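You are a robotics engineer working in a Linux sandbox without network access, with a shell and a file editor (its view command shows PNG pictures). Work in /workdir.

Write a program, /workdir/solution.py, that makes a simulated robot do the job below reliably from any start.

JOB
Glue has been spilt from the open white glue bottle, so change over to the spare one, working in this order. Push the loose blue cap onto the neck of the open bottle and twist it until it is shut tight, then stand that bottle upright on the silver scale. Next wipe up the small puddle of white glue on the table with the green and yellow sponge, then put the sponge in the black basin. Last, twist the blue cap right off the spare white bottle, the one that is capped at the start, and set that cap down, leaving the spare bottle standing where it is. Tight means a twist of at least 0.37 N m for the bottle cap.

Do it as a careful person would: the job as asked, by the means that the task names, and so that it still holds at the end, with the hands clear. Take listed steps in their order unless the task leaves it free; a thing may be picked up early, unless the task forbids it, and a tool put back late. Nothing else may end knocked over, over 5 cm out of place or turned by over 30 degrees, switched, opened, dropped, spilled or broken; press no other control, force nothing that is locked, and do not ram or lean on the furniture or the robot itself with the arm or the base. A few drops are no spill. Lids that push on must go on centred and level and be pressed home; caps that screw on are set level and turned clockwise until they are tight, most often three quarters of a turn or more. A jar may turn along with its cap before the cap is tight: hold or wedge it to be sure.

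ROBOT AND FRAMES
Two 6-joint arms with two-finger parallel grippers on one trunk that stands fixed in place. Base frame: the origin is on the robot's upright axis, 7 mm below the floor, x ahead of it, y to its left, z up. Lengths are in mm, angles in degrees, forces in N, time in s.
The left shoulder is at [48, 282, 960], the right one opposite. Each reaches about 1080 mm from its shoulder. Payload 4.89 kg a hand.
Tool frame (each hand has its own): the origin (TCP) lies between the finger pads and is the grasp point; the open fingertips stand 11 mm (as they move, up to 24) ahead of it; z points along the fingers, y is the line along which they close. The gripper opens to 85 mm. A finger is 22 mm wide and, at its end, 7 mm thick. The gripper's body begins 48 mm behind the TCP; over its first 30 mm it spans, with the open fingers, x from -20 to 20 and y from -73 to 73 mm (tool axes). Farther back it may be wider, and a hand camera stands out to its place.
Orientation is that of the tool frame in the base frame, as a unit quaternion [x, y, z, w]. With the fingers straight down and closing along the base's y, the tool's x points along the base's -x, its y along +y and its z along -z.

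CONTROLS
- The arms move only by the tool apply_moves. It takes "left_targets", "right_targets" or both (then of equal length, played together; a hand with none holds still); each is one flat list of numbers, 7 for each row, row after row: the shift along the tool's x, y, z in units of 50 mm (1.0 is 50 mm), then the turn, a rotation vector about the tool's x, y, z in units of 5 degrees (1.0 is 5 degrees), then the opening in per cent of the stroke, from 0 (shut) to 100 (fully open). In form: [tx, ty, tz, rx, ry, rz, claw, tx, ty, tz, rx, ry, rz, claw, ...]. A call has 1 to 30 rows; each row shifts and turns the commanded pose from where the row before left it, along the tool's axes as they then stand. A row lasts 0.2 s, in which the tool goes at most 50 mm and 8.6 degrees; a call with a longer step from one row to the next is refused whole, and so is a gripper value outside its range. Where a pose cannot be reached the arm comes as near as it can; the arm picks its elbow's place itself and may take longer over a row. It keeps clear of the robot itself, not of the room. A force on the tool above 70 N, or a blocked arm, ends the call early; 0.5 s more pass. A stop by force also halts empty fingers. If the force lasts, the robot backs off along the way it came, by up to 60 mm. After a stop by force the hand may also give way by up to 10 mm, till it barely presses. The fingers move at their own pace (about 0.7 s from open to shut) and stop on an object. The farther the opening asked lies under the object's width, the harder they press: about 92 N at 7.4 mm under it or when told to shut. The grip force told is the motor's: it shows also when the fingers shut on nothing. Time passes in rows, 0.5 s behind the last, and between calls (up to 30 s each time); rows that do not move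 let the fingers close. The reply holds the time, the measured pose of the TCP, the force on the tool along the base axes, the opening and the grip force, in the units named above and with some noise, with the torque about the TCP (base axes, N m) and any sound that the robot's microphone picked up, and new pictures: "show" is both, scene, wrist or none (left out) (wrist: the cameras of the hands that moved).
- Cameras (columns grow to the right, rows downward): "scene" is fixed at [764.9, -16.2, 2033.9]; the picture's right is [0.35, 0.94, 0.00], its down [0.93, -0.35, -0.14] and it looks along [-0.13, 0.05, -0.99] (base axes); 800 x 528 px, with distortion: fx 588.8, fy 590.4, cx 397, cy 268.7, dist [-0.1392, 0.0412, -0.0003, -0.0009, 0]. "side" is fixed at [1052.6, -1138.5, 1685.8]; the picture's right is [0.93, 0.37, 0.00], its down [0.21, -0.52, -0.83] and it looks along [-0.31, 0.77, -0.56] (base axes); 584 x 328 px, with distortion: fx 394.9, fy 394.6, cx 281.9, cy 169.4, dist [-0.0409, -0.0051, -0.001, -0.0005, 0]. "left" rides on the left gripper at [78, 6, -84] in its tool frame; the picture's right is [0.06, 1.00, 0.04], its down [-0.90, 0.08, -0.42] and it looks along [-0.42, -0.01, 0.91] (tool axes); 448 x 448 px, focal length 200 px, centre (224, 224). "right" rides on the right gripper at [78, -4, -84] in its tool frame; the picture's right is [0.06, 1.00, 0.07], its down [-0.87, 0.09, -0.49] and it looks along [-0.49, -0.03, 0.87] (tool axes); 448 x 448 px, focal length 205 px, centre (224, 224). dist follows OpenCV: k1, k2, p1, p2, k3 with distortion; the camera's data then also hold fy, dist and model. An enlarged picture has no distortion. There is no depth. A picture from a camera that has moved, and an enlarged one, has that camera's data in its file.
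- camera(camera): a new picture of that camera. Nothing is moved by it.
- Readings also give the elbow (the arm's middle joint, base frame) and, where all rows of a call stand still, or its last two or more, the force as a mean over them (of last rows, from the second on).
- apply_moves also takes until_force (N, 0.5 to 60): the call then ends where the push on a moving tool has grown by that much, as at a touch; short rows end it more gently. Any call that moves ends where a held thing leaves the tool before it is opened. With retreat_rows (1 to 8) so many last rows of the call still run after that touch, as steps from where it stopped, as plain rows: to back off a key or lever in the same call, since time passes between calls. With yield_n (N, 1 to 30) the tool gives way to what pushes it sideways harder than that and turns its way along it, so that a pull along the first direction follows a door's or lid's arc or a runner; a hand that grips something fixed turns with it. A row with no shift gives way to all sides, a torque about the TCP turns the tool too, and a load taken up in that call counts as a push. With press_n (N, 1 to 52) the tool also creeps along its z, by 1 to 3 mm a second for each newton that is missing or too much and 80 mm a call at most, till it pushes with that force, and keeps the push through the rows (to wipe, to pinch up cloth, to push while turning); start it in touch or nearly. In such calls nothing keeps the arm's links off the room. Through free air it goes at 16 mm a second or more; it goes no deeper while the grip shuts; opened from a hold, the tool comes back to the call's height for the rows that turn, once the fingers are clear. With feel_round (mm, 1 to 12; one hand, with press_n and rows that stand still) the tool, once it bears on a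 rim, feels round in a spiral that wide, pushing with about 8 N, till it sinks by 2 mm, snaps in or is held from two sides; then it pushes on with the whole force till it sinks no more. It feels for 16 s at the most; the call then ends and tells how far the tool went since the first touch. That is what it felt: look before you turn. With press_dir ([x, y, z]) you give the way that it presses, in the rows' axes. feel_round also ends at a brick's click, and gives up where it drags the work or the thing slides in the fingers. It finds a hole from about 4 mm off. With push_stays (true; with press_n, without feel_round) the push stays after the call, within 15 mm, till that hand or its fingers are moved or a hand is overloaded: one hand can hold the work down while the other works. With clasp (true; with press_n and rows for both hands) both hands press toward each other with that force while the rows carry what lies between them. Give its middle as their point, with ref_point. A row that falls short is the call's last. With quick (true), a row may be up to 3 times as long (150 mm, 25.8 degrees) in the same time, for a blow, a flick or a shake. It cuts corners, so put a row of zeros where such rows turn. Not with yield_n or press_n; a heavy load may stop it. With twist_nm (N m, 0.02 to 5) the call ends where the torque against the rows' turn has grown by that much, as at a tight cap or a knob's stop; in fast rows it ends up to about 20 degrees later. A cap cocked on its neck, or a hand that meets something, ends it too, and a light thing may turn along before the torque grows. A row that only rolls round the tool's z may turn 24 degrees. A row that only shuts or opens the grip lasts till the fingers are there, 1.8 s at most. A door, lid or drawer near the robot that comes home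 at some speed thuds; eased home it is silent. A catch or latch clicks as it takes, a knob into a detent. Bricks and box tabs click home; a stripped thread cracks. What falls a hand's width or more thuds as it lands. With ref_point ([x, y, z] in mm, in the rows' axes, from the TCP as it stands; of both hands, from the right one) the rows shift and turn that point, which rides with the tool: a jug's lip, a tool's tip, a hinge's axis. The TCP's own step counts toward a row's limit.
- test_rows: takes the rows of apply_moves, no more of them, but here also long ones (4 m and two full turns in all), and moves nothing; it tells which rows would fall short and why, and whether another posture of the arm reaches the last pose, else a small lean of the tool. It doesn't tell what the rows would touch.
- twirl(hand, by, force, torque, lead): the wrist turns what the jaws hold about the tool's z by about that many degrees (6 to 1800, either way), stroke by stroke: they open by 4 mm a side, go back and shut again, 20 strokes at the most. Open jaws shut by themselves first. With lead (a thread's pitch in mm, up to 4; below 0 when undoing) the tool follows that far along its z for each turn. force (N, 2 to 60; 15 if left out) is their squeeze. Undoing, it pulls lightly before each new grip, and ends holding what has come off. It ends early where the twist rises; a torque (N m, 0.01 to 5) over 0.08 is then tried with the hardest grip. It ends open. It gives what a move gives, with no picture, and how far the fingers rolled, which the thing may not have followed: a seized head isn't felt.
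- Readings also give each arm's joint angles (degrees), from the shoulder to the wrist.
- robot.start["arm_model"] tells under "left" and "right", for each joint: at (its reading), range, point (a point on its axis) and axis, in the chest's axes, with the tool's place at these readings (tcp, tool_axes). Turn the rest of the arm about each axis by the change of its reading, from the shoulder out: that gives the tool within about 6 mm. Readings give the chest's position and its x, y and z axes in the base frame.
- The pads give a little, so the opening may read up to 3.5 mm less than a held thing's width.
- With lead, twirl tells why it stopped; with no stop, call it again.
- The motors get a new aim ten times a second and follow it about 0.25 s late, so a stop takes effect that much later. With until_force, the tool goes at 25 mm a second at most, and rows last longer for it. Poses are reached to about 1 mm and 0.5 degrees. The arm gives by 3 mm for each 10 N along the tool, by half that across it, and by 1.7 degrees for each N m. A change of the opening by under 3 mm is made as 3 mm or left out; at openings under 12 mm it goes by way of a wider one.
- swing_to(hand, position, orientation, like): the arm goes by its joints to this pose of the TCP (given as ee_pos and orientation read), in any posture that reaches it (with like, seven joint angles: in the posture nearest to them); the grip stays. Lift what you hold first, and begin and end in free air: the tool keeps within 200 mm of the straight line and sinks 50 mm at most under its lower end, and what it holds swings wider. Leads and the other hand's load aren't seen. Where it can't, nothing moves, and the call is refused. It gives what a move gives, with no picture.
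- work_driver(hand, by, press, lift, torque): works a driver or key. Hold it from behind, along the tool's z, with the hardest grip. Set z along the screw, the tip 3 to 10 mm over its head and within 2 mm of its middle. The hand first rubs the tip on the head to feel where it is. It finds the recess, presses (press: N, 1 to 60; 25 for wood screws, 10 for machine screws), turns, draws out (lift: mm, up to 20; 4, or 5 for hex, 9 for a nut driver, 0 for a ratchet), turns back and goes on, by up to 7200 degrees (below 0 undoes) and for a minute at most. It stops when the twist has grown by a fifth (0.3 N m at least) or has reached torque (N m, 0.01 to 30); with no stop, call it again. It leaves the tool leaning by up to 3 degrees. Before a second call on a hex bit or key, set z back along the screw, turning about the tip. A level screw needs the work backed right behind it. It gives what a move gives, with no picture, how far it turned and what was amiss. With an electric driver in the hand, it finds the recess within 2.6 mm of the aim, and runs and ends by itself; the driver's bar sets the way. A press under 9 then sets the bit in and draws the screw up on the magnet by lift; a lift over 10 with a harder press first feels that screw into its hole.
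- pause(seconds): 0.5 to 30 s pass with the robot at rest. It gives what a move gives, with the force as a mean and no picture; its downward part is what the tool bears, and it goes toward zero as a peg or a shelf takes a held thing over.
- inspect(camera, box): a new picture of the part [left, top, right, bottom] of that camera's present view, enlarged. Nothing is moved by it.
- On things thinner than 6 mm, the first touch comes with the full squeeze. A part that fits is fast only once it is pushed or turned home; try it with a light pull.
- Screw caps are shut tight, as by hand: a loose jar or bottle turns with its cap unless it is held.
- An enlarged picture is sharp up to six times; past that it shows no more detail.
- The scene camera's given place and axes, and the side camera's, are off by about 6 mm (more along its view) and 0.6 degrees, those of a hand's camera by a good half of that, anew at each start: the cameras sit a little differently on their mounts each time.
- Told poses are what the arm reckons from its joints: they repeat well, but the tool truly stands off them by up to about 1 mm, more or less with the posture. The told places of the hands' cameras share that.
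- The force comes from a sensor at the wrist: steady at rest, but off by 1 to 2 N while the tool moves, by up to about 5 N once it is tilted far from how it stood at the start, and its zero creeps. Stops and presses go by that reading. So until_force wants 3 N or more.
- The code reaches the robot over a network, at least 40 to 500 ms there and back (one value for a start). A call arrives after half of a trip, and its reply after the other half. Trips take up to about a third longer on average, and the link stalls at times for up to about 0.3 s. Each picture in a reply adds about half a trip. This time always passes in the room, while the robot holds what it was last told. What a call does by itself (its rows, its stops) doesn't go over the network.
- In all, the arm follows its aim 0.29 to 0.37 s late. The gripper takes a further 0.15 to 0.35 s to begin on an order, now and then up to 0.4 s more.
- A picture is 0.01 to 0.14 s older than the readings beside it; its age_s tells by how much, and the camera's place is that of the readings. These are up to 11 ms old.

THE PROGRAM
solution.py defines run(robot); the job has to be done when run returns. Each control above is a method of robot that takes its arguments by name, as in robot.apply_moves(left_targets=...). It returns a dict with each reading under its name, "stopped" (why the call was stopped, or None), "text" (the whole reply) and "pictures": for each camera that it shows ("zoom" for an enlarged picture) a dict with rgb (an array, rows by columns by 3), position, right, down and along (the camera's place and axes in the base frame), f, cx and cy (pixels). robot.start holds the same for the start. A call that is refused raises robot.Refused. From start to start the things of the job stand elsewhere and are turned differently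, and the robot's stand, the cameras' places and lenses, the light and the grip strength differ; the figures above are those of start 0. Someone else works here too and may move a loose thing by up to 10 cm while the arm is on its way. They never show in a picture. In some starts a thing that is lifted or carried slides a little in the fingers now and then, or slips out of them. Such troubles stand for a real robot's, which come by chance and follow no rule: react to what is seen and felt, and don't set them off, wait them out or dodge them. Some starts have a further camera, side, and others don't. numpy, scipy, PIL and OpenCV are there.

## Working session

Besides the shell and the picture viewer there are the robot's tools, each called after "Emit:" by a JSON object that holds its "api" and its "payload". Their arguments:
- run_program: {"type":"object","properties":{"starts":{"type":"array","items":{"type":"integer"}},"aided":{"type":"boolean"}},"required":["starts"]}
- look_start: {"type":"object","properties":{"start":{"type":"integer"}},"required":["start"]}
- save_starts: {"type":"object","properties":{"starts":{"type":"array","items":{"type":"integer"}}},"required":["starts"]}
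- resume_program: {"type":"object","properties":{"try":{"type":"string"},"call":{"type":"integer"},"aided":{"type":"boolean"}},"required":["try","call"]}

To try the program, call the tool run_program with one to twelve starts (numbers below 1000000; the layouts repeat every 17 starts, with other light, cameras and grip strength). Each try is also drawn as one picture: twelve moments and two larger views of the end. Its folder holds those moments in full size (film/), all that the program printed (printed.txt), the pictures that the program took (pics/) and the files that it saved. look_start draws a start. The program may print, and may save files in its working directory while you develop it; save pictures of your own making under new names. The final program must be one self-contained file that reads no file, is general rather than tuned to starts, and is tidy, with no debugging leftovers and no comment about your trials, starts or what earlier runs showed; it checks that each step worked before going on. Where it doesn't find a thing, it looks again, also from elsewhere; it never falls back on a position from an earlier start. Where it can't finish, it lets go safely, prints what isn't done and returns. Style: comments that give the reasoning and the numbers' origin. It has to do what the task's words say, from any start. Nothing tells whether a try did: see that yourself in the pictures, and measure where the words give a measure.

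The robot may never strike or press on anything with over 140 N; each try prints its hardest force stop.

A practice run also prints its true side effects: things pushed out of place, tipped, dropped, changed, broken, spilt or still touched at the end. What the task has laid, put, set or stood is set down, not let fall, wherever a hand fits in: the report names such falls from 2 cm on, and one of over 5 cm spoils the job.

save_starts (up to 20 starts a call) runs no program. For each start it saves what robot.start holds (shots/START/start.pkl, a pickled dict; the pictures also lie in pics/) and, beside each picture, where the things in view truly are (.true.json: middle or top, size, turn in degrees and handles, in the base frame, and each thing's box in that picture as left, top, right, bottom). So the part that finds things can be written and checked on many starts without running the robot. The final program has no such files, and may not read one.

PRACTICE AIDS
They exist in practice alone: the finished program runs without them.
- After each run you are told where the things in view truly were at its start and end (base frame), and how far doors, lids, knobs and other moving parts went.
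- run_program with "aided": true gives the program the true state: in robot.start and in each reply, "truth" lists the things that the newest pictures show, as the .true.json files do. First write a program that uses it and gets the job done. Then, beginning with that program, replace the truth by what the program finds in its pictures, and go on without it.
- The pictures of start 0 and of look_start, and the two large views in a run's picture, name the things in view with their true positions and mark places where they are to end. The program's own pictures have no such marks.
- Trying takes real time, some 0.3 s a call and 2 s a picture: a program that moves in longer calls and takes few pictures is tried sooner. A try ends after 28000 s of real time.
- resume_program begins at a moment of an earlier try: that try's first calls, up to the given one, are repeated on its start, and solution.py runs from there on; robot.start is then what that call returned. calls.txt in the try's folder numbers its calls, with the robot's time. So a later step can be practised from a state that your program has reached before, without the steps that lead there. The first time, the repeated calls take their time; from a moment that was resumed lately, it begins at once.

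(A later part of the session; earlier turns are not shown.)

```bash
cd /workdir && cat dev/p4_job.py
```

```text
# ---------------------------------------------------------------------------------------------
# The job

TIGHT = 0.45                          # the 0.37 N m asked for, plus the wrist sensor's noise
FIRM = 0.85                           # the twist aimed for, if the grip can give it
LEAD = 4.0                            # the thread's rise in one turn
TRIES = 5                             # for each step, with a fresh look between


class Job:
    def __init__(self, robot):
        self.bench = Bench(robot)
        self.left, self.right = self.bench.arms
        self.dropped = set()                      # things that fell and have not been set down since

    # Taking hold and letting go

    def sponge_grips(self, arm, z):
        """Grips across the sponge, the straight and central ones first; foam forgives the rest."""
        x, y, angle = self.bench.places["sponge"]
        ways = sorted((angle - 180, angle, angle + 180), key=lambda a: abs(a - arm.outward([x, y])))
        options = sorted(itertools.product((0, -10, 10, -20, 20), (0, -8, 8, -16, 16)),
                         key=lambda option: np.hypot(*option))
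        return [pose([x, y] + along * heading(angle), z, way + skew)
                for along, skew in options for way in ways[:2]]

    def approach(self, arm, name, z, gap):
        """Come down around a thing with open fingers, looking again on the way."""
        bench = self.bench
        xy = bench.places[name]
        bench.travel(arm, arm.within_reach(pose(xy, bench.overhead + 10, arm.outward(xy))))
        bench.measure(arm, name, 30)
        if name == "sponge":
            goal = bench.plan_descent(arm, self.sponge_grips(arm, z), gap, [name], enough=10)
        else:
            goal = bench.plan_descent(arm, arm.any_yaw(bench.places[name], z), gap, [name])
        if goal is None:
            raise Trouble(f"there is no room to grip the {name}")
        arm.grip(gap)
        bench.travel(arm, shifted(goal, UP * 45), [name])
        goal[:2] += bench.measure(arm, name, 10)
        arm.go(shifted(goal, UP * 25))
        if arm.touch_down(z, force=6, speed=25):
            raise Trouble(f"the fingers met something on their way around the {name}")

    def grip_cap(self, arm, name):
        """Shut the fingers on a cap, with the hardest grip: in a softer one it can tip."""
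        arm.grip(0)
        if abs(arm.gap - CAP_GRIP * self.bench.size) > 3:
            raise Trouble(f"the fingers missed the {name}")

    def cap_load(self, arm, underside):
        hang, size = arm.pose[2] - underside, self.bench.size
        return Load("cap", arm.gap, hang, [[0, 0, hang - CAP_H * size, CAP_R * size + 2]])

    def bottle_load(self, arm, name):
        hang, size = arm.pose[2] - self.bench.ground(arm.pose), self.bench.size
        balls = [[0, 0, hang - height * size, BODY_R * size] for height in (40, 70, 100, 130)]
        balls += [[*(heading(a) * (BODY_R * size - 8)), hang - 10, 12] for a in range(0, 360, 45)]
        return Load(name, arm.gap, hang, balls)

    def cap_level(self, top):
        """The TCP's height at which the fingertips end 3 mm above the rim of a cap."""
        size = self.bench.size
        return top - CAP_H * size + 3 + tip_lead(CAP_GRIP * size)

    def holds(self, arm):
        """Whether the hand still has its load.

        Fingers that lose a hard thing close further; those that lose a soft one go slack.
        """
        if arm.load and arm.reading("finger_force") < 2:
            arm.wait(6)                           # slack fingers may still be closing
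        if arm.load and (arm.gap < arm.load.width - 5 or arm.reading("finger_force") < 2):
            self.dropped.add(arm.load.name)
            arm.load = None
        return arm.load is not None

    def check_load(self, arm):
        name = arm.load.name
        if not self.holds(arm):
            raise Trouble(f"the {name} slipped out of the fingers")

    def lift(self, arm, load, mm):
        arm.load = load
        arm.rise(mm, speed=60)
        self.check_load(arm)

    def carry(self, arm, xy, yaw):
        """Bring the load, no higher than it has to go, to just above a place."""
        self.bench.travel(arm, arm.over(xy, self.bench.ground(xy) + 18, yaw), low=True)
        self.check_load(arm)

    def set_down(self, arm):
        """Lower the load until it rests, then let go and rise clear of it."""
        load, bench = arm.load, self.bench
        if not arm.touch_down(bench.ground(arm.pose) + load.hang - 12):
            raise Trouble(f"nothing took the {load.name}'s weight")
        bench.places[load.name] = arm.pose[[0, 1, 3] if load.name == "sponge" else [0, 1]]
        arm.load = None
        self.dropped.discard(load.name)
        arm.grip(STROKE if load.name == "sponge" else load.width + 20)
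        arm.rise(50)

    def recover(self):
        """Set down what is carried, let go of what is held, and draw the hands back."""
        bench = self.bench
        for arm in sorted(bench.arms, key=lambda arm: (arm.load is not None, arm.flipped)):
            try:
                if self.holds(arm):
                    self.put_aside(arm)
                elif arm.flipped:
                    self.release_bottle(arm)
                elif arm.pose[2] < bench.overhead - 10:
                    arm.grip(max(arm.opening, arm.gap + 20 * (arm.reading("finger_force") > 2)))
                    arm.rise(40)
            except (Trouble, bench.robot.Refused) as trouble:
                print(f"  while letting go: {trouble}")

    def put_aside(self, arm):
        """Set the load down on the nearest free spot."""
        radius = {"cap": 42, "sponge": 62}.get(arm.load.name, 55)
        goal = self.bench.plan_landing(arm, arm.pose, radius, arm.load.hang, arm.load.width + 20)
        self.carry(arm, goal, goal[3])
        self.set_down(arm)

    # One hand holds a bottle while the other turns its cap

    def can_work(self, turner, name, xy):
        """Whether this hand could lift the cap off a bottle there, while the other holds it."""
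        bench = self.bench
        lifted = self.cap_level(bench.ground(xy) + CAPPED_H * bench.size) + 25
        return (turner.solve(pose(xy, lifted), turner.UPRIGHT) is not None
                and bench.plan_hold(bench.other(turner), name, xy) is not None)

    def hold_bottle(self, turner, name, direction):
        """Grip a bottle's body with the other hand, guided by the camera of the one above it."""
        bench, holder = self.bench, self.bench.other(turner)
        above = turner.within_reach(pose(bench.places[name], bench.overhead + 15))
        bench.travel(turner, turner.wound(above, direction))
        if turner.load:
            self.check_load(turner)
        bench.measure(turner, name, 30)
        goal = bench.plan_hold(holder, name, bench.places[name])
        if goal is None:
            raise Trouble(f"there is no room to hold the {name}")
        holder.grip(STROKE)
        bench.travel(holder, backed_off(goal, 110))
        # The open fingers pass the bottle by only 4 mm a side, so the aim is checked on the way.
        for back in (55, 3):
            bench.measure(turner, name, 6)
            goal[:2] = bench.places[name]
            holder.go(backed_off(goal, back), speed=80)
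        bench.measure(turner, name, 8)
        # 25 N on the body resist about twice the twist needed, and don't crush it. How far
        # under its width that takes depends on the grip's strength.
        width = 2 * BODY_R * bench.size
        for under in (8, 11.2, 14.4):
            holder.grip(width - under)
            if holder.reading("finger_force") > 25:
                break
        if holder.reading("finger_force") < 8:
            raise Trouble(f"the {holder.side} hand has no hold on the {name}")
        bench.measure(turner, name, 10)

    def hold_harder(self, holder):
        """For a bottle that turns along with its cap: 3 mm add some 25 N."""
        if holder.reading("finger_force") < 60:
            holder.grip(holder.opening - 3.2)

    def release_bottle(self, holder):
        holder.grip(STROKE)
        if holder.pose[2] < self.bench.overhead - 10:
            nearest = min(apart(holder.pose, self.bench.places[name]) for name in BOTTLES)
            holder.go(backed_off(holder.pose, max(110 - nearest, 0)), speed=100)
        self.bench.park(holder)

    def seat_cap(self, arm, name):
        """Push the carried cap over the neck until it rests on the thread."""
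        bench, size = self.bench, self.bench.size
        # The fingers centre the cap between them, but not across.
        bottom = arm.pose[2] - arm.load.hang
        view = bench.look(arm, [*arm.pose[:2], bottom + 8], (35, 35, 15))
        found = find_blue(view, arm.pose, 12, bottom, bottom + CAP_H * size, CAP_R * size)
        across = heading(arm.pose[3])
        offset = across * ((found[0][:2] - arm.pose[:2]) @ across if found else 0.0)
        on_rim = bench.ground(bench.places[name]) + RIM_H * size + arm.load.hang
        arm.go(pose(bench.places[name] - offset, on_rim + 15, arm.pose[3]), speed=100)
        self.check_load(arm)
        # A cap that goes over the neck sinks 10 mm below the rim; one that rides on it doesn't.
        touched = arm.touch_down(on_rim - 20, force=5)
        for push in (12, 25, 45):
            if arm.pose[2] > on_rim - 6 * size:
                arm.wait(3, press_n=push, feel_round=5)
        if not touched or arm.pose[2] > on_rim - 6 * size:
            arm.rise(40)
            raise Trouble("the cap would not go onto the neck")
        arm.load, bench.capped[name] = None, True
        del bench.places["cap"]

    def regrip(self, arm, direction):
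        """Take a cap afresh with the wrist wound back."""
        arm.grip(arm.gap + 14)
        arm.screw(-direction * (arm.roll_room(-direction) - 5), 0, 20)
        self.grip_cap(arm, "cap")

    def wrench(self, arm, zero):
        """Turn on degree by degree, reading the twist at rest; gives the most that it reached.

        A stiff cap drags at up to 0.5 N m over its last 15 degrees, so it is only surely home
        at a twist well above that, or when the fingers have slid on for twice as far.
        """
        most = 0.0
        for degree in range(1, 37):
            if arm.roll_room(1) < 2:
                self.regrip(arm, 1)
            arm.screw(1, LEAD, 1)
            most = max(most, arm.reading("moment")[2] - zero)
            if most > FIRM:
                break
            if degree % 9 == 0:
                self.hold_harder(self.bench.other(arm))
        return most

    def tighten(self, arm):
        """Screw a seated cap home."""
        zero, turned = arm.reading("moment")[2], 0.0
        for _ in range(20):
            # The twist climbs by 0.23 N m a degree at the end, and a stop takes a third of a
            # second. So slow down well before the three quarters of a turn that threads have.
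            stroke, per_row = (230 - turned, 8) if turned < 200 else (45, 1.5)
            stroke, before = min(stroke, arm.roll_room(1) - 12), arm.pose[3]
            stopped = arm.screw(stroke, LEAD, per_row, press_n=8, twist_nm=0.3)
            turned += before - arm.pose[3]
            if stopped or arm.reading("moment")[2] - zero > 0.25:
                if turned < 90:
                    raise Trouble("the cap jammed at the start of its thread")
                if self.wrench(arm, zero) > TIGHT:
                    return
            if arm.roll_room(1) < 25 or (not stopped and before - arm.pose[3] < stroke - 10):
                self.regrip(arm, 1)
        raise Trouble("the cap does not get tight")

    def unscrew(self, arm, name):
        """Twist a held bottle's cap off and lift it clear."""
        bench, size = self.bench, self.bench.size
        top = bench.ground(bench.places[name]) + CAPPED_H * size
        arm.grip(CAP_GRIP * size + 20)
        arm.go(pose(bench.places[name], self.cap_level(top) + 25, arm.pose[3]))
        if arm.touch_down(self.cap_level(top), force=6, speed=25):
            raise Trouble("the fingers met something on their way around the cap")
        self.grip_cap(arm, "cap")
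        load = self.cap_load(arm, top - CAP_H * size)
        for _ in range(4):
            arm.screw(-20, LEAD, 2)
            arm.screw(-arm.roll_room(-1), LEAD, 8)
            # A cap that is still in its thread answers a light pull within a few mm.
            low = arm.pose
            if not arm.follow([shifted(low, UP * 14)], 15, until_force=8):
                bench.capped[name] = False
                return self.lift(arm, load, 10)
            arm.go(low)
            self.hold_harder(bench.other(arm))
            self.regrip(arm, -1)
        raise Trouble(f"the cap does not come off the {name}")

    # The steps

    def shut_bottle(self):
        bench, arm, name = self.bench, self.left, "used bottle"
        bench.survey(name)
        if bench.capped[name]:
            # A cap that is on but not known to be tight may be cocked: it goes on afresh.
            self.take_cap_off(arm, name)
        if "cap" not in bench.places:
            bench.survey(name, "cap")
        if not self.can_work(arm, name, bench.places[name]):
            self.make_room(arm, name)
        self.right.swing(bench.level_rest(self.right), arm.FLIPPED)
        self.pick_cap(arm)
        self.hold_bottle(arm, name, 1)
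        self.seat_cap(arm, name)
        self.tighten(arm)
        arm.grip(arm.gap + 20)
        arm.rise(50)
        bench.measure(arm, name, 8)               # the outline fits only a level cap that is home
        self.release_bottle(self.right)

    def pick_cap(self, arm):
        bench, size = self.bench, self.bench.size
        ground = bench.ground(bench.places["cap"])
        self.approach(arm, "cap", self.cap_level(ground + CAP_H * size), CAP_GRIP * size + 18)
        bench.measure(arm, "cap", 4)
        self.grip_cap(arm, "cap")
        self.lift(arm, self.cap_load(arm, ground), 30)

    def pick_bottle(self, arm, name):
        """Take a bottle by its cap or, if it is open, by the neck."""
        bench, size = self.bench, self.bench.size
        top = bench.ground(bench.places[name]) + CAPPED_H * size
        self.approach(arm, name, self.cap_level(top), CAP_GRIP * size + 25)
        bench.measure(arm, name, 4)
        empty = arm.weigh()
        arm.grip(0 if bench.capped[name] else 2 * NECK_R * size - 5)
        self.lift(arm, self.bottle_load(arm, name), 12)
        if arm.weigh() > empty - 1:               # a bottle of glue weighs some 3 to 4 N
            arm.load = None
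            raise Trouble(f"the {name} did not come up with the hand")

    def make_room(self, arm, name):
        """Stand the open bottle where both hands can get at it."""
        bench = self.bench
        spot = first(xy for xy in bench.free_spots((680, 100), 55, [name])
                     if self.can_work(arm, name, xy))
        if spot is None:
            raise Trouble(f"there is no place where both hands reach the {name}")
        self.pick_bottle(arm, name)
        self.carry(arm, spot, arm.pose[3])
        self.set_down(arm)

    def pan(self):
        """The middle of the scale's pan: the display takes up the first 38 mm of its length."""
        scale = self.bench.places["scale"]
        return scale[:2] + 19 * self.bench.size * heading(scale[2])

    def weigh_bottle(self):
        bench, arm, name = self.bench, self.left, "used bottle"
        bench.survey(name, "scale")
        if apart(bench.places[name], self.pan()) > 30 or name in self.dropped:
            self.pick_bottle(arm, name)
            self.carry(arm, self.pan(), arm.pose[3])
            seen = bench.sight(arm, "scale", 125)
            if seen is not None and apart(seen, bench.places["scale"]) > 15:
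                bench.places["scale"] = seen
                self.carry(arm, self.pan(), arm.pose[3])
            self.set_down(arm)
            bench.measure(arm, name, 10)          # its cap is seen at a standing bottle's height

    def pick_sponge(self, arm):
        bench, size = self.bench, self.bench.size
        # The fingertips stay half way up its sides, well above the glue.
        squeezed = 0.65 * SPONGE_W * size
        hang = tip_lead(squeezed) + 0.4 * SPONGE_H * size
        self.approach(arm, "sponge", bench.ground(bench.places["sponge"]) + hang,
                      min(STROKE, SPONGE_W * size + 20), (-180, 0, 180))
        bench.measure(arm, "sponge", 12)
        arm.grip(squeezed)
        middle = (arm.pose[:2] - bench.places["sponge"][:2]) @ heading(arm.pose[3])
        balls = [[middle + x * size, y * size, hang - 17 * size, 19 * size]
                 for x in (-34, 0, 34) for y in (-18, 18)]
        self.lift(arm, Load("sponge", arm.gap, hang + 3, balls), 20)

    def wipe(self, arm, middle, reaches):
        """Sweep inward from both sides, so that no ridge of glue is pushed out, then rub."""
        bench = self.bench
        widest = 0.75 * reaches[0] + 30

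        def track(yaw, mm):
            return arm.over(middle + heading(yaw + 90) * mm * bench.size, bench.table, yaw)

        def room(yaw):
            return bench.clearance(arm, [track(yaw, -widest), track(yaw, widest)], ["puddle"])

        # Strokes along the table's edge (yaw 0) are preferred: they can't run over it.
        yaw = max(range(-120, 121, 10), key=lambda yaw: room(yaw) - abs(yaw) / 30)
        if room(yaw) < TIGHT_ROOM:
            raise Trouble("there is no room to wipe")

        def inward(reaches):
            return [([side * reach, 0], 20) for reach in reaches for side in (1, -1)]

        # Rubbing leaves a last bead at either end, which two more sweeps take in.
        rub = 0.75 * reaches[0]
        for marks, speed in inward(reaches) + [([0, rub, -rub, rub, -rub, 0], 45)] + inward([widest]):
            bench.travel(arm, shifted(track(yaw, marks[0]), UP * 16), ["puddle"], low=True)
            self.check_load(arm)
            arm.go(shifted(track(yaw, marks[0]), UP * 3), speed=40)
            arm.wait(6, press_n=8)
            level = arm.pose[2] - track(yaw, 0)[2]
            if arm.follow([shifted(track(yaw, mm), UP * level) for mm in marks[1:]], speed, press_n=8):
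                raise Trouble("the wiping was stopped")
            arm.rise(18)

    def wipe_up(self):
        bench, arm = self.bench, self.right
        bench.survey("sponge", "basin")
        self.pick_sponge(arm)
        # Held high, the sponge is out of the way of the other hand's slanting view.
        puddle, aside = bench.places["puddle"], shifted(arm.pose, UP * 130)

        def view():
            bench.travel(arm, aside, low=True)
            self.check_load(arm)
            return bench.look(self.left, [*puddle, bench.table], (100, 100, 0))

        before = view()
        self.wipe(arm, puddle, (60, 35, 35))
        for _ in range(4):
            drops = find_glue(before, view(), bench.table, puddle)
            if not drops:
                return
            self.wipe(arm, drops[0], (35,))

    def basin_spot(self):
        """Near the middle of the basin's floor, a little away from any pale litter on it."""
        bench = self.bench
        basin = bench.places["basin"]
        floor = Plan(bench.scene, bench.ground(basin), basin - 110, basin + 110, 2.0)
        litter = floor.xy[(floor.rgb.min(2) > 0.4) & (floor.distance(basin) < 110 * bench.size)]
        return basin + 12 * heading(bearing(basin - litter.mean(0))) if len(litter) else basin

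    def stow_sponge(self):
        bench, arm = self.bench, self.right
        if not arm.load:
            bench.survey("sponge", "basin")
            self.pick_sponge(arm)
        spot, basin = self.basin_spot(), bench.places["basin"]
        over_rim = bench.table + BASIN_H * bench.size + arm.load.hang + 30
        bench.travel(arm, pose(spot, over_rim, arm.outward(spot)), low=True)
        seen = bench.sight(None, "basin", 125)
        if seen is not None and apart(seen, basin) > 15:
            bench.places["basin"], spot = seen, spot + seen - basin
        self.carry(arm, spot, arm.pose[3])
        self.set_down(arm)
        bench.survey("sponge", "basin")
        if apart(bench.places["sponge"], bench.places["basin"]) > 100 * bench.size:
            raise Trouble("the sponge is not in the basin")

    def take_cap_off(self, arm, name):
        bench, holder = self.bench, self.bench.other(arm)
        holder.swing(bench.level_rest(holder), holder.FLIPPED)
        self.hold_bottle(arm, name, -1)
        self.unscrew(arm, name)
        self.release_bottle(holder)
        self.check_load(arm)
        self.put_aside(arm)

    def open_spare(self):
        bench, name = self.bench, "spare bottle"
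        bench.survey(name)
        if bench.capped[name]:
            arm = first(arm for arm in (self.right, self.left)
                        if self.can_work(arm, name, bench.places[name]))
            if arm is None:
                raise Trouble(f"the two hands can't both reach the {name}")
            self.take_cap_off(arm, name)
        bench.survey(*BOTTLES, "cap")
        if bench.capped[name]:
            raise Trouble(f"the {name} still has its cap on")
        if "cap" in self.dropped:
            arm = self.left if bench.places["cap"][1] > 0 else self.right
            self.pick_cap(arm)
            self.put_aside(arm)
            bench.survey("cap")


def run(robot):
    job = Job(robot)
    steps = [("find the things", job.bench.gauge),
             ("cap the open bottle", job.shut_bottle),
             ("stand it on the scale", job.weigh_bottle),
             ("wipe up the glue", job.wipe_up),
             ("put the sponge in the basin", job.stow_sponge),
             ("take the spare bottle's cap off and set it down", job.open_spare)]
    for number, (title, step) in enumerate(steps):
        for _ in range(TRIES):
            try:
                step()
                print(f"Done: {title}")
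                break
            except (Trouble, robot.Refused) as trouble:
                print(f"Trying to {title}: {trouble}")
                job.recover()
        else:
            print("Not done: " + "; ".join(title for title, _ in steps[number:]))
            return
```

```bash
cd /workdir && ls . dev; cat dev/p1_arm.py
```

```text
.:
__pycache__
dev
pics
runs
shots
solution.py
start0

dev:
chk.py
collect.py
common.py
data.py
ed.py
lib0.py
mk.sh
mont.py
p1_arm.py
p2_vision.py
p3_bench.py
p4_job.py
p9_dev.py
sim.py
t1.py
t2.py
t3.py
wipes.py
zv.py
"""Change over to the spare glue bottle.

One hand holds a bottle from the side while the other works its cap from above. Things are
found roughly by the scene camera and measured by a hand's camera just before they are touched.
Lengths are in mm, angles in degrees, forces in N, torques in N m, places in the base frame.
"""
import collections
import itertools

import cv2
import numpy as np
from scipy import ndimage
from scipy.optimize import least_squares
from scipy.spatial.transform import Rotation

# Shapes of the things at size 1. The workplace is scaled as a whole, so one measured factor
# (Bench.size) gives all their dimensions.
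CAP_R, CAP_H = 20.6, 17.0
CAP_GRIP = 42.4                       # across its ribs, as the fingers feel it
BODY_R, BODY_H = 38.5, 132.0
NECK_R, RIM_H = 18.2, 191.0
COLLAR_R, COLLAR_H = 20.9, 172.5      # the thin blue ring under the thread
CAPPED_H = 194.5                      # top of a cap that is screwed home
SPONGE_L, SPONGE_W, SPONGE_H = 96.0, 64.0, 34.0
BASIN_R, BASIN_H, BASIN_FLOOR = 174.0, 139.0, 4.0
SCALE_L, SCALE_W, SCALE_H = 236.0, 182.0, 20.0

STROKE = 85.0                         # the gripper's full opening
UP = np.array([0.0, 0.0, 1.0])


class Trouble(Exception):
    """A step did not work out; it may be tried again after a fresh look."""


# ---------------------------------------------------------------------------------------------
# Poses and arms
#
# A pose is [x, y, z, yaw, lean]. The fingers always close along a level line. With no lean they
# point down and the camera trails the heading given by yaw; lean tips them toward that heading.
# Yaw is not wrapped, so that a path between two poses never crosses the wrist's stop.

def pose(xy, z, yaw=0.0, lean=0.0):
    return np.array([xy[0], xy[1], z, yaw, lean], float)


def shifted(p, by):
    return p + np.r_[by, 0.0, 0.0]


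def heading(degrees):
    return np.array([np.cos(np.radians(degrees)), np.sin(np.radians(degrees))])


def bearing(v):
    return float(np.degrees(np.arctan2(v[1], v[0])))


def apart(a, b):
    """Level distance between two places."""
    return float(np.hypot(a[0] - b[0], a[1] - b[1]))


def turn(vector):
    return cv2.Rodrigues(np.asarray(vector, float))[0]


def axes(p):
    """The tool's axes at a pose, as columns."""
    return turn(UP * np.radians(p[3])) @ turn([0, -np.radians(p[4]), 0]) @ np.diag([-1.0, 1, -1])


def between(a, b, mm, degrees):
    """Poses after a, up to b, in even steps no longer than these."""
    d = b - a
    n = max(1, int(np.ceil(max(np.linalg.norm(d[:3]) / mm, np.linalg.norm(d[3:]) / degrees))))
    return [a + d * i / n for i in range(1, n + 1)]


def tip_lead(gap):
    """How far the fingertips stand ahead of the TCP: they swing on 57 mm links, from the
    stated 11 mm when open to 24 mm when shut."""
    return np.sqrt(57.15 ** 2 - (gap / 2 - 6) ** 2) - 33.0


def hand_balls(gap):
    """Balls [x, y, z, r] in the tool frame that fill the hand."""
    tip, half = tip_lead(gap), gap / 2
    balls = [[0, 0, -70, 26], [0, 0, -110, 42], [0, 0, -145, 43], [0, 0, -185, 46],    # the body
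             [80, 0, -94, 25], [55, 0, -110, 20]]                                      # the camera
    for side in (-1, 1):
        balls += [[0, side * (half + 3), tip - 10, 12], [0, side * (half + 7), tip - 30, 13],
                  [0, side * (half + 18), tip - 50, 17], [0, side * (44 + half / 4), -68, 21],
                  [-44, side * 9, -95, 17], [-44, side * 9, -118, 17]]    # a box opposite the camera
    return np.array(balls, float)


# What a hand carries: its name, its width between the fingers, how far its underside hangs below
# the TCP, and balls that fill it.
Load = collections.namedtuple("Load", "name width hang balls")


class Arm:
    """One arm: its kinematics, its latest readings and its moves."""

    # Seeds for the two wrist postures. Only with the wrist flipped can the hand lie level with
    # its camera and the forearm above it, clear of the table.
    UPRIGHT = (10, 0, 0, 85, 85, 90, 10)
    FLIPPED = (5, -5, 0, 110, 5, -75, 0)

    def __init__(self, robot, side, readings):
        self.robot, self.side, self.readings = robot, side, readings
        self.sign = 1 if side == "left" else -1
        model = robot.start["arm_model"][side]
        chest, origin = np.array(readings["chest axes"]), np.array(readings["chest position"])
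        self.zero, self.limits = np.array(model["at"]), np.array(model["range"])
        self.pivots = np.array(model["point"]) @ chest + origin
        self.hinges = np.array(model["axis"]) @ chest
        self.zero_tcp = np.array(model["tcp"]) @ chest + origin
        self.zero_axes = (np.array(model["tool_axes"]) @ chest).T
        self.first_tcp, self.first_axes = self.reading("ee_pos"), self.axes
        self.mount_error = np.zeros(6)            # the camera's shift and turn, tool frame
        self.opening = min(self.gap, STROKE)      # the opening last asked for
        self.load = None

    def reading(self, name):
        return np.array(self.readings[f"{self.side}_{name}"], float)

    @property
    def gap(self):
        return float(self.reading("finger_gap"))

    @property
    def joints(self):
        return self.reading("joint angles")

    @property
    def flipped(self):
        return self.joints[5] < 0

    @property
    def axes(self):
        return Rotation.from_quat(self.reading("orientation")).as_matrix()

    @property
    def pose(self):
        r, q = self.axes, self.joints
        rough = 180.0 if self.flipped else self.sign * (q[6] - q[0])
        yaw = rough + (bearing(r[:, 1]) - 90 - rough + 180) % 360 - 180
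        lean = np.degrees(np.arctan2(r[:2, 2] @ heading(yaw), -r[2, 2]))
        return np.r_[self.reading("ee_pos"), yaw, lean]

    def forward(self, q):
        """TCP, tool axes, and each joint's pivot and hinge line at these joint angles."""
        r, t, pivots, hinges = np.eye(3), np.zeros(3), [], []
        for pivot, hinge, angle in zip(self.pivots, self.hinges, np.radians(q - self.zero)):
            pivots.append(r @ pivot + t)
            hinges.append(r @ hinge)
            r = r @ turn(hinge * angle)
            t = pivots[-1] - r @ pivot
        return r @ self.zero_tcp + t, r @ self.zero_axes, np.array(pivots), np.array(hinges)

    def solve(self, p, seed=None):
        """Joint angles near the seed that reach a pose, or None."""
        q, wanted = np.array(self.joints if seed is None else seed, float), axes(p)
        if q[5] > 0:
            q[6] = q[0] + self.sign * p[3]
        for _ in range(40):
            tcp, r, pivots, hinges = self.forward(q)
            # 300 mm, about a link's length, count as much as one radian.
            miss = np.r_[(p[:3] - tcp) / 300, cv2.Rodrigues(wanted @ r.T)[0].ravel()]
            if np.abs(miss).max() < 2e-3:
                # Keep off the stops, and off a straight elbow, where the model's 6 mm matter.
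                room = np.delete(np.minimum(q - self.limits[:, 0], self.limits[:, 1] - q), 2)
                return q if room.min() > 3 and q[3] > 14 else None
            jac = np.c_[np.cross(hinges, tcp - pivots) / 300, hinges].T
            step = jac.T @ np.linalg.solve(jac @ jac.T + 1e-3 * np.eye(6), miss)
            q += np.degrees(step * min(1.0, 0.4 / np.abs(step).max()))
        return None

    def outward(self, xy):
        """The bearing of a place from the arm's foot."""
        return bearing(np.subtract(xy[:2], self.pivots[0, :2]))

    def over(self, xy, z, yaw):
        """The pose that has the middle of the load's underside at this point."""
        return pose(xy[:2] + np.mean(self.load.balls, 0)[0] * heading(yaw), z + self.load.hang, yaw)

    def any_yaw(self, xy, z):
        """Poses at one point, turned every way, the least twisted first."""
        return [pose(xy, z, self.outward(xy) + by) for by in sorted(range(-135, 136, 15), key=abs)]

    def drawn_in(self, p, mm):
        return shifted(p, np.r_[-mm * heading(self.outward(p)), 0.0])

    def within_reach(self, p):
        """A standpoint for looking, drawn in as far as it has to be."""
        for mm in range(0, 300, 10):
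            if self.solve(self.drawn_in(p, mm), self.UPRIGHT) is not None:
                return self.drawn_in(p, mm)
        raise Trouble(f"the {self.side} hand can't get near enough")

    def wound(self, p, direction):
        """A pose turned so that the wrist has the most roll left, clockwise (+1) or not (-1)."""
        roll = self.sign * self.solve(p, self.UPRIGHT)[6]
        return p + [0, 0, 0, direction * (self.limits[6, 1] - 12) - roll, 0]

    def balls(self, q, gap=None):
        """Balls [x, y, z, r] that fill the forearm, the wrist, the hand and its load."""
        tcp, r, pivots, hinges = self.forward(q)
        local = hand_balls(self.gap if gap is None else gap)
        if self.load:
            local = np.r_[local, self.load.balls]
        # The wrist's last two axes cross 100 mm behind the flange; its housings, about 90 mm
        # thick, stand out a little past the crossings.
        wrist = pivots[6] - 100 * r[:, 2]
        links = [np.linspace(pivots[3], pivots[4], 7),
                 np.linspace(pivots[4], pivots[5] + 0.15 * (pivots[5] - pivots[4]), 4),
                 np.linspace(pivots[5], wrist + 0.2 * (wrist - pivots[5]), 4)]
        centres = np.vstack(links)
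        return np.r_[np.c_[local[:, :3] @ r.T + tcp, local[:, 3]],
                     np.c_[centres, np.full(len(centres), 50.0)]]

    def call(self, control, **arguments):
        reply = getattr(self.robot, control)(**arguments)
        self.readings.update(reply)
        return reply

    def send(self, rows, **options):
        """Play rows [shift in mm, turn in degrees]; tells why they were stopped, or None."""
        table = np.c_[np.array(rows, float) / [50, 50, 50, 5, 5, 5],
                      np.full(len(rows), 100 * self.opening / STROKE)]
        for first in range(0, len(table), 30):
            options[f"{self.side}_targets"] = table[first:first + 30].ravel().tolist()
            stopped = self.call("apply_moves", **options)["stopped"]
            if stopped:
                return stopped
        return None

    def follow(self, waypoints, speed=200.0, **options):
        """Go through poses in straight lines, at so many mm a second."""
        here = self.pose
        poses = []
        for a, b in zip([here] + list(waypoints), waypoints):
            # A row of rest at each corner keeps the lagging arm from cutting it. Turns of 6.5
            # degrees leave room, within the 8.6 allowed, to take out a stray tilt.
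            poses += poses[-1:] + between(a, b, speed * 0.2, 6.5)
        rows, at, r = [], here[:3], self.axes
        for p in poses:
            step = np.degrees(cv2.Rodrigues(r.T @ axes(p))[0].ravel())
            step *= min(1.0, 8.5 / max(np.linalg.norm(step), 1e-9))
            rows.append(np.r_[r.T @ (p[:3] - at), step])
            at, r = p[:3], r @ turn(np.radians(step))
        return self.send(rows, **options)

    def go(self, *waypoints, speed=200.0):
        """Follow a path that is meant to be free, and make sure that the hand arrived."""
        stopped = self.follow(waypoints, speed)
        if stopped or np.linalg.norm(self.pose[:3] - waypoints[-1][:3]) > 8:
            raise Trouble(f"the {self.side} hand did not arrive ({stopped or 'it fell short'})")

    def swing(self, p, seed):
        """Change the wrist's posture on the way to a pose."""
        self.call("swing_to", hand=self.side, position=p[:3].tolist(),
                  orientation=Rotation.from_matrix(axes(p)).as_quat().tolist(),
                  like=self.solve(p, seed).tolist())

    def rise(self, mm, speed=100.0):
        self.go(shifted(self.pose, UP * mm), speed=speed)

    def wait(self, rows=3, **options):
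        return self.send(np.zeros((rows, 6)), **options)

    def grip(self, opening):
        self.opening = float(np.clip(opening, 0, STROKE))
        self.wait(1)

    def weigh(self):
        """Upward force on the tool, as a mean at rest."""
        self.wait(3)
        return self.reading("force")[2]

    def touch_down(self, lowest, force=4.0, speed=12.0):
        """Sink until something bears against the hand; False if nothing does by that height."""
        goal = self.pose
        goal[2] = lowest
        return self.follow([goal], speed, until_force=force) is not None

    def screw(self, degrees, lead, per_row, **options):
        """Roll about the tool's z (clockwise from above if positive), following a thread."""
        n = max(1, int(np.ceil(abs(degrees) / per_row)))
        return self.send([[0, 0, lead * degrees / 360 / n, 0, 0, degrees / n]] * n, **options)

    def roll_room(self, direction):
        """Degrees that the wrist can still roll clockwise (+1) or anticlockwise (-1)."""
        return self.limits[6, 1] - 5 + direction * self.sign * self.joints[6]
```

```bash
cd /workdir && cat dev/p3_bench.py
```

```text
# ---------------------------------------------------------------------------------------------
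# The bench: what stands where, and how the arms move among it

LOW, HIGH = (450, -650), (1000, 700)  # the strip of table that the arms can work on
ROOM = 25.0                           # a gap to the next thing that needs no further thought
TIGHT_ROOM = 5.0                      # the least gap that the measured places can vouch for

# Upright rings [along, across, inner radius, outer radius, height] that enclose each thing.
BOTTLE_RINGS = [[0, 0, 0, BODY_R, 150], [0, 0, 0, 30, 170], [0, 0, 0, COLLAR_R, CAPPED_H]]
RINGS = {
    "used bottle": BOTTLE_RINGS,
    "spare bottle": BOTTLE_RINGS,
    "cap": [[0, 0, 0, CAP_R, CAP_H]],
    "sponge": [[along, 0, 0, 42, SPONGE_H] for along in (-20, 20)],
    "puddle": [[0, 0, 0, 45, 1]],
    "basin": [[0, 0, BASIN_R - 21 * k, BASIN_R, BASIN_H * (4 - k) / 3] for k in (1, 2, 3)],
    "scale": [[SCALE_L * i / 8, SCALE_W * k / 6, 0, 21, SCALE_H]
              for i in np.arange(-3.5, 4) for k in np.arange(-2.5, 3)],
}
BOTTLES = ("used bottle", "spare bottle")


def first(results):
    return next((result for result in results if result is not None), None)


def backed_off(p, mm):
    """A level hand's pose, so far back from the thing that it points at."""
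    return shifted(p, np.r_[mm * heading(p[3]), 0.0])


class Bench:
    def __init__(self, robot):
        self.robot = robot
        readings = dict(robot.start)
        self.left, self.right = self.arms = [Arm(robot, s, readings) for s in ("left", "right")]
        self.forget()

    def forget(self):
        self.table, self.size = None, None
        self.places = {}                          # name: [x, y], with a heading if it has one
        self.capped = {"used bottle": False, "spare bottle": True}
        self.scene, self.scene_error = None, np.zeros(6)
        self.fresh = set()                        # what was seen since the hands last set out
        for arm in self.arms:
            arm.mount_error = np.zeros(6)

    def other(self, arm):
        return self.right if arm is self.left else self.left

    @property
    def overhead(self):
        """A height of the TCP at which the fingers clear even a bottle on the scale."""
        return self.table + (SCALE_H + CAPPED_H) * self.size + 45

    def ground(self, xy):
        """Height of what a thing would stand on at this place."""
        scale, basin = self.places.get("scale"), self.places.get("basin")
        if scale is not None:
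            local = np.array([heading(scale[2]), heading(scale[2] + 90)]) @ (xy[:2] - scale[:2])
            if (np.abs(local) < np.array([SCALE_L, SCALE_W]) * self.size / 2).all():
                return self.table + SCALE_H * self.size
        if basin is not None and apart(xy, basin) < BASIN_R * self.size:
            return self.table + BASIN_FLOOR * self.size
        return self.table

    # Moving

    def obstacles(self, ignore=()):
        """Rings [x, y, inner radius, outer radius, top] around the things that aren't carried."""
        skip = set(ignore) | {arm.load.name for arm in self.arms if arm.load}
        parts = [np.zeros((0, 5))]
        for name in self.places.keys() - skip:
            place, rings = np.r_[self.places[name], 0.0], np.array(RINGS[name]) * self.size
            frame = np.array([heading(place[2]), heading(place[2] + 90)])
            foot = self.table if name in ("scale", "basin") else self.ground(place)
            parts.append(np.c_[place[:2] + rings[:, :2] @ frame, rings[:, 2:4], foot + rings[:, 4]])
        return np.vstack(parts)

    def clearance(self, arm, waypoints, ignore=(), gap=None):
        """The least gap, up to ROOM, to the things and the other arm along a path.

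        It is minus infinity where the path leaves the arm's reach.
        """
        rings, mate = self.obstacles(ignore), self.other(arm)
        others = mate.balls(mate.joints)
        poses = [p for a, b in zip(waypoints, waypoints[1:]) for p in between(a, b, 20, 12)]
        least, q = ROOM, arm.FLIPPED if waypoints[0][4] < -60 else arm.UPRIGHT
        for p in waypoints[:1] + poses:
            q = arm.solve(p, q)
            if q is None:
                return -np.inf
            balls = arm.balls(q, gap)[:, None]
            out = np.linalg.norm(balls[..., :2] - rings[:, :2], axis=2)
            beside = np.maximum(np.maximum(rings[:, 2] - out, out - rings[:, 3]), 0)
            to_things = np.hypot(beside, np.maximum(balls[..., 2] - rings[:, 4], 0))
            to_arm = np.linalg.norm(balls[..., :3] - others[:, :3], axis=2) - others[:, 3]
            least = min(least, (np.c_[to_things, to_arm] - balls[..., 3]).min())
        return least

    def travel(self, arm, goal, ignore=(), low=False):
        """Go up, across and down to a pose: over everything, or with low no higher than needed."""
        start, self.fresh = arm.pose, set()
        wanted = min(self.clearance(arm, [p], ignore) for p in (start, goal)) - 3
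        cruise = min(start[2], goal[2]) if low else self.overhead
        for higher, inward in itertools.product((0, 25, 50, 100, 160, 230), (0, 40, 100)):
            route = [arm.drawn_in(pose(p, max(p[2], cruise + higher), *p[3:]), inward)
                     for p in (start, goal)] + [goal]
            if self.clearance(arm, [start] + route, ignore) > wanted:
                return arm.go(*route, speed=120 if arm.load else 200)
        raise Trouble(f"the {arm.side} arm has no clear way")

    def park(self, arm, shift=(0, 0, 0)):
        """Rest an empty hand before the table's edge, out of the scene camera's way and with its
        own camera on the work."""
        x, y, z = np.add((490, 300, 1230), shift)
        rest = pose([x, arm.sign * y], z, -arm.sign * 20, 33)
        if arm.flipped:
            self.travel(arm, self.level_rest(arm))
            arm.swing(rest, arm.UPRIGHT)
        elif self.table is None:
            arm.go(rest)
        elif np.abs(arm.pose - rest).max() > 3:
            self.travel(arm, rest)

    def level_rest(self, arm):
        """Where a hand changes its posture, well above and before the things."""
        return pose([540, arm.sign * 220], self.overhead + 90, 180 - arm.sign * 25, -82)

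    def plan_descent(self, arm, goals, gap, ignore=(), enough=ROOM):
        """The first of these poses with enough room on its way down, or else the roomiest.

        None if even that one is too tight.
        """
        best = TIGHT_ROOM - 2, None
        for goal in goals:
            room = self.clearance(arm, [goal, shifted(goal, UP * 45)], ignore, gap)
            if room > best[0] + 2:
                best = room, goal
            if room >= enough:
                break
        return best[1]

    def plan_hold(self, arm, name, xy):
        """The level grip on a bottle's body that has the most room; None if none has enough."""
        best = TIGHT_ROOM - 2, None
        # Only from the robot's side of the table: what stands farther back is not on the map.
        for way in sorted(range(-90, 91, 5), key=lambda way: abs(way - arm.outward(xy))):
            # High on the straight wall and pitched 8 degrees down, the wrist clears the table.
            goal = pose(xy, self.ground(xy) + 100 * self.size, 180 + way, -82)
            q = arm.solve(goal, arm.FLIPPED)
            if q is None or q[5] < -138:          # folded further, the wrist meets the other hand
                continue
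            room = self.clearance(arm, [backed_off(goal, 110), goal], [name], STROKE)
            if room > best[0] + 2:
                best = room, goal
            if room == ROOM:
                break
        return best[1]

    def free_spots(self, near, radius, ignore=()):
        """Places with so much bare table around them, the nearest first."""
        plan, bare = bare_table(self.scene, self.table, LOW, HIGH)
        for ring in self.obstacles(ignore):
            bare = np.minimum(bare, plan.distance(ring) - ring[3])
        spots = plan.xy[::8, ::8][bare[::8, ::8] >= radius]
        return sorted(spots, key=lambda spot: apart(spot, near))[:60]

    def plan_landing(self, arm, near, radius, height, gap):
        """A pose at this height over a free spot that the hand can come down on."""
        goal = first(self.plan_descent(arm, arm.any_yaw(spot, self.table + height), gap)
                     for spot in self.free_spots(near, radius))
        if goal is None:
            raise Trouble("no free spot on the table is in reach")
        return goal

    # Looking

    def look(self, arm, centre, reach):
        """An enlarged view of the box centre +- reach, by an arm's camera or else the scene's."""
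        camera = arm.side if arm else "scene"
        told = self.robot.start["pictures"][camera]
        corners = np.array(centre) + np.array(list(itertools.product((-1, 1), repeat=3))) * reach
        if arm:                                   # take the box along to the camera's told place
            corners = (corners - arm.pose[:3]) @ arm.axes @ arm.first_axes.T + arm.first_tcp
        pixels, frame = Camera(told).pixels(corners), np.array(np.shape(told["rgb"])[1::-1])
        near = np.clip(pixels.min(0), 0, frame - 20)
        box = np.r_[near, np.clip(pixels.max(0), near + 20, frame)].astype(int).tolist()
        picture = self.left.call("inspect", camera=camera, box=box)["pictures"]["zoom"]
        if arm:
            return View(picture, arm.axes, arm.mount_error)
        return View(picture, mount_error=self.scene_error)

    def look_down(self):
        self.scene = self.look(None, (720, 20, 800), (220, 600, 0))
        return self.scene

    def survey(self, *needed):
        """Park the empty hands and map the table; look from elsewhere while a thing is missing."""
        if self.fresh >= set(needed):
            return
        for shift in ((0, 0, 0), (-50, 120, 30), (20, -130, 0)):
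            for arm in self.arms:
                self.park(arm, shift)
            views = [self.look_down()] + [self.look(arm, (720, arm.sign * 180, 880), (140, 370, 130))
                                          for arm in self.arms]
            if self.table is None:
                self.table = find_table(views, LOW, HIGH)
                self.size = (self.table - 7) / 812        # the table is 812 mm high at size 1
            self.fresh = self.recognise(views)
            if "puddle" in needed:
                self.spot_puddle()
            missing = set(needed) - self.fresh
            if not missing:
                return
        raise Trouble("can't find the " + " or the ".join(sorted(missing)))

    def recognise(self, views):
        """Put what these views show on the map; gives the names of those things."""
        table, size = self.table, self.size
        found = {
            "scale": first(find_scale(view, table, size, LOW, HIGH) for view in views),
            "basin": first(find_basin(view, table, size, LOW, HIGH) for view in views),
            "sponge": first(find_sponge(view, table + SPONGE_H * size, size, (700, -100), 550)
                            for view in views),
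            "cap": first(find_caps(views, table + 10, size, LOW, HIGH)),
        }
        # Half way between a cap's height on the table and on the scale serves for both.
        level = CAPPED_H - 10 + SCALE_H / 2 * bool(self.places)
        tops = [(xy, True) for xy in find_caps(views, table + level * size, size, LOW, HIGH)]
        mouth = first(find_mouth(view, table, size, LOW, HIGH) for view in views)
        if mouth is not None and all(apart(mouth, xy) > 40 for xy, _ in tops):
            tops.append((mouth, False))
        # The bottles differ only by the cap at first, and by where they last stood later on.
        claims = [(apart(xy, self.places[name]) if name in self.places else rank, name, rank)
                  for name in BOTTLES for rank, (xy, capped) in enumerate(tops)
                  if name in self.places or capped == self.capped[name]]
        taken = set()
        for distance, name, rank in sorted(claims):
            if distance < 150 and name not in found and rank not in taken:
                found[name], self.capped[name] = tops[rank]
                taken.add(rank)
        found = {name: place for name, place in found.items() if place is not None}
        self.places.update(found)
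        # A wide view is stretched toward its corners, where the basin stands.
        if "basin" in found:
            self.places["basin"] = first([self.sight(None, "basin", 40), found["basin"]])
        return set(found)

    def spot_puddle(self):
        """The puddle's thin rim needs closer views: of the table's middle, then of its sides."""
        for y in (50, -250, 350):
            views = [self.look(arm, (690, y, self.table), (130, 200, 0)) for arm in [None] + self.arms]
            place = find_puddle(views, self.table, (LOW[0], y - 260), (HIGH[0], y + 260))
            if place is not None:
                self.places["puddle"] = place
                return self.fresh.add("puddle")

    def blue_part(self, name):
        """Bottom, top and radius of a thing's blue part, and whether that is only the collar."""
        bottom, top, radius = ((0, CAP_H, CAP_R) if name == "cap" else
                               (COLLAR_H - 1, CAPPED_H, CAP_R) if self.capped[name] else
                               (COLLAR_H - 1, COLLAR_H + 1, COLLAR_R))
        foot = self.ground(self.places[name])
        return (foot + bottom * self.size, foot + top * self.size, radius * self.size,
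                name != "cap" and not self.capped[name])

    def sight(self, arm, name, within):
        """A thing's place by a hand's camera, if it lies within so much of its place on the map."""
        near, size = self.places[name][:2], self.size
        if name == "sponge":
            top = self.ground(near) + SPONGE_H * size
            view = self.look(arm, [*near, top], (within + 60, within + 60, 10))
            return find_sponge(view, top, size, near, within)
        if name in ("scale", "basin"):
            find, height = (find_scale, SCALE_H) if name == "scale" else (find_basin, BASIN_H)
            reach = within + 185
            view = self.look(arm, [*near, self.table + height * size], (reach, reach, 0))
            place = find(view, self.table, size, near - reach, near + reach)
            return place if place is not None and apart(place, near) < within else None
        bottom, top, radius, ring = self.blue_part(name)
        view = self.look(arm, [*near, (bottom + top) / 2], (within + 25, within + 25, 12))
        twins = [self.places[other] for other in BOTTLES if other != name]
        found = find_blue(view, near, within, bottom, top, radius, ring, avoid=twins)
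        return found and found[0][:2]

    def measure(self, arm, name, allowed):
        """Bring a thing's place up to date. Gives the change; more than allowed is trouble.

        Others may shift things by up to 100 mm, so that is how far around it is looked for.
        """
        place = first(self.sight(arm, name, within) for within in (20, 125))
        if place is None:
            raise Trouble(f"the {name} is not where it was")
        change, self.places[name] = place[:2] - self.places[name][:2], place
        if np.linalg.norm(change) > allowed:
            raise Trouble(f"the {name} is {np.linalg.norm(change):.0f} mm from where it was")
        return change

    def circle(self, arm, name, height_doubt):
        """View a bottle's top from four sides to true up the hand's camera.

        Gives the rise and the size factor of its blue part over what was assumed.
        """
        xy, (bottom, top, radius, ring) = self.places[name], self.blue_part(name)
        out, sightings = arm.outward(xy), []
        for yaw, up, back in ((0, 90, 65), (90, 55, 15), (-90, 55, 15), (0, 50, 15)):
            stand = pose(xy, self.table + CAPPED_H * self.size + up, out + yaw)
            self.travel(arm, arm.within_reach(arm.drawn_in(stand, back)), low=bool(sightings))
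            for within in (20, 125):
                view = self.look(arm, [*xy, top], (within + 25, within + 25, 12))
                found = find_blue(view, xy, within + 10, bottom, top, radius, ring, slack=0.2)
                if found:
                    xy = found[0][:2]
                    sightings.append((view, found[1]))
                    break
        if len(sightings) < 3:
            raise Trouble(f"the {arm.side} camera can't make out the {name}")
        error, fit, miss = calibrate(sightings, xy, bottom, top, radius, height_doubt)
        if miss > 0.8 or np.abs(error[:3]).max() > 15:
            raise Trouble(f"the views of the {name} disagree")
        arm.mount_error, self.places[name] = error, fit[:2]
        return fit[2:]

    def gauge(self):
        """Find everything, and true up the cameras, the things' size and the table's height."""
        self.forget()
        self.survey(*BOTTLES)
        rise, factor = self.circle(self.left, "used bottle", 30)
        self.table += rise + COLLAR_H * self.size * (1 - factor)
        self.size *= factor
        self.park(self.left)
        neck = self.places["used bottle"]
        mouth = find_mouth(self.look_down(), self.table, self.size, neck - 80, neck + 80)
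        if mouth is None or apart(mouth, neck) > 45:
            raise Trouble("the scene camera and the hand's camera disagree")
        self.scene_error[:2] = neck - mouth
        self.survey(*RINGS)

        # Views from above can't tell a low table from a camera that sits high; a touch can.
        arm, tips = self.left, tip_lead(20)
        goal = self.plan_landing(arm, self.places["cap"], 35, tips + 25, 20)
        arm.grip(20)
        self.travel(arm, goal)
        if not arm.touch_down(self.table + tips - 20, force=5, speed=10):
            raise Trouble("the table is not where it was seen")
        rise = arm.pose[2] - tips - self.table
        self.table += rise
        arm.mount_error[2] -= rise
        arm.rise(30)
        self.park(arm)
        self.circle(self.right, "spare bottle", 0.7)
```

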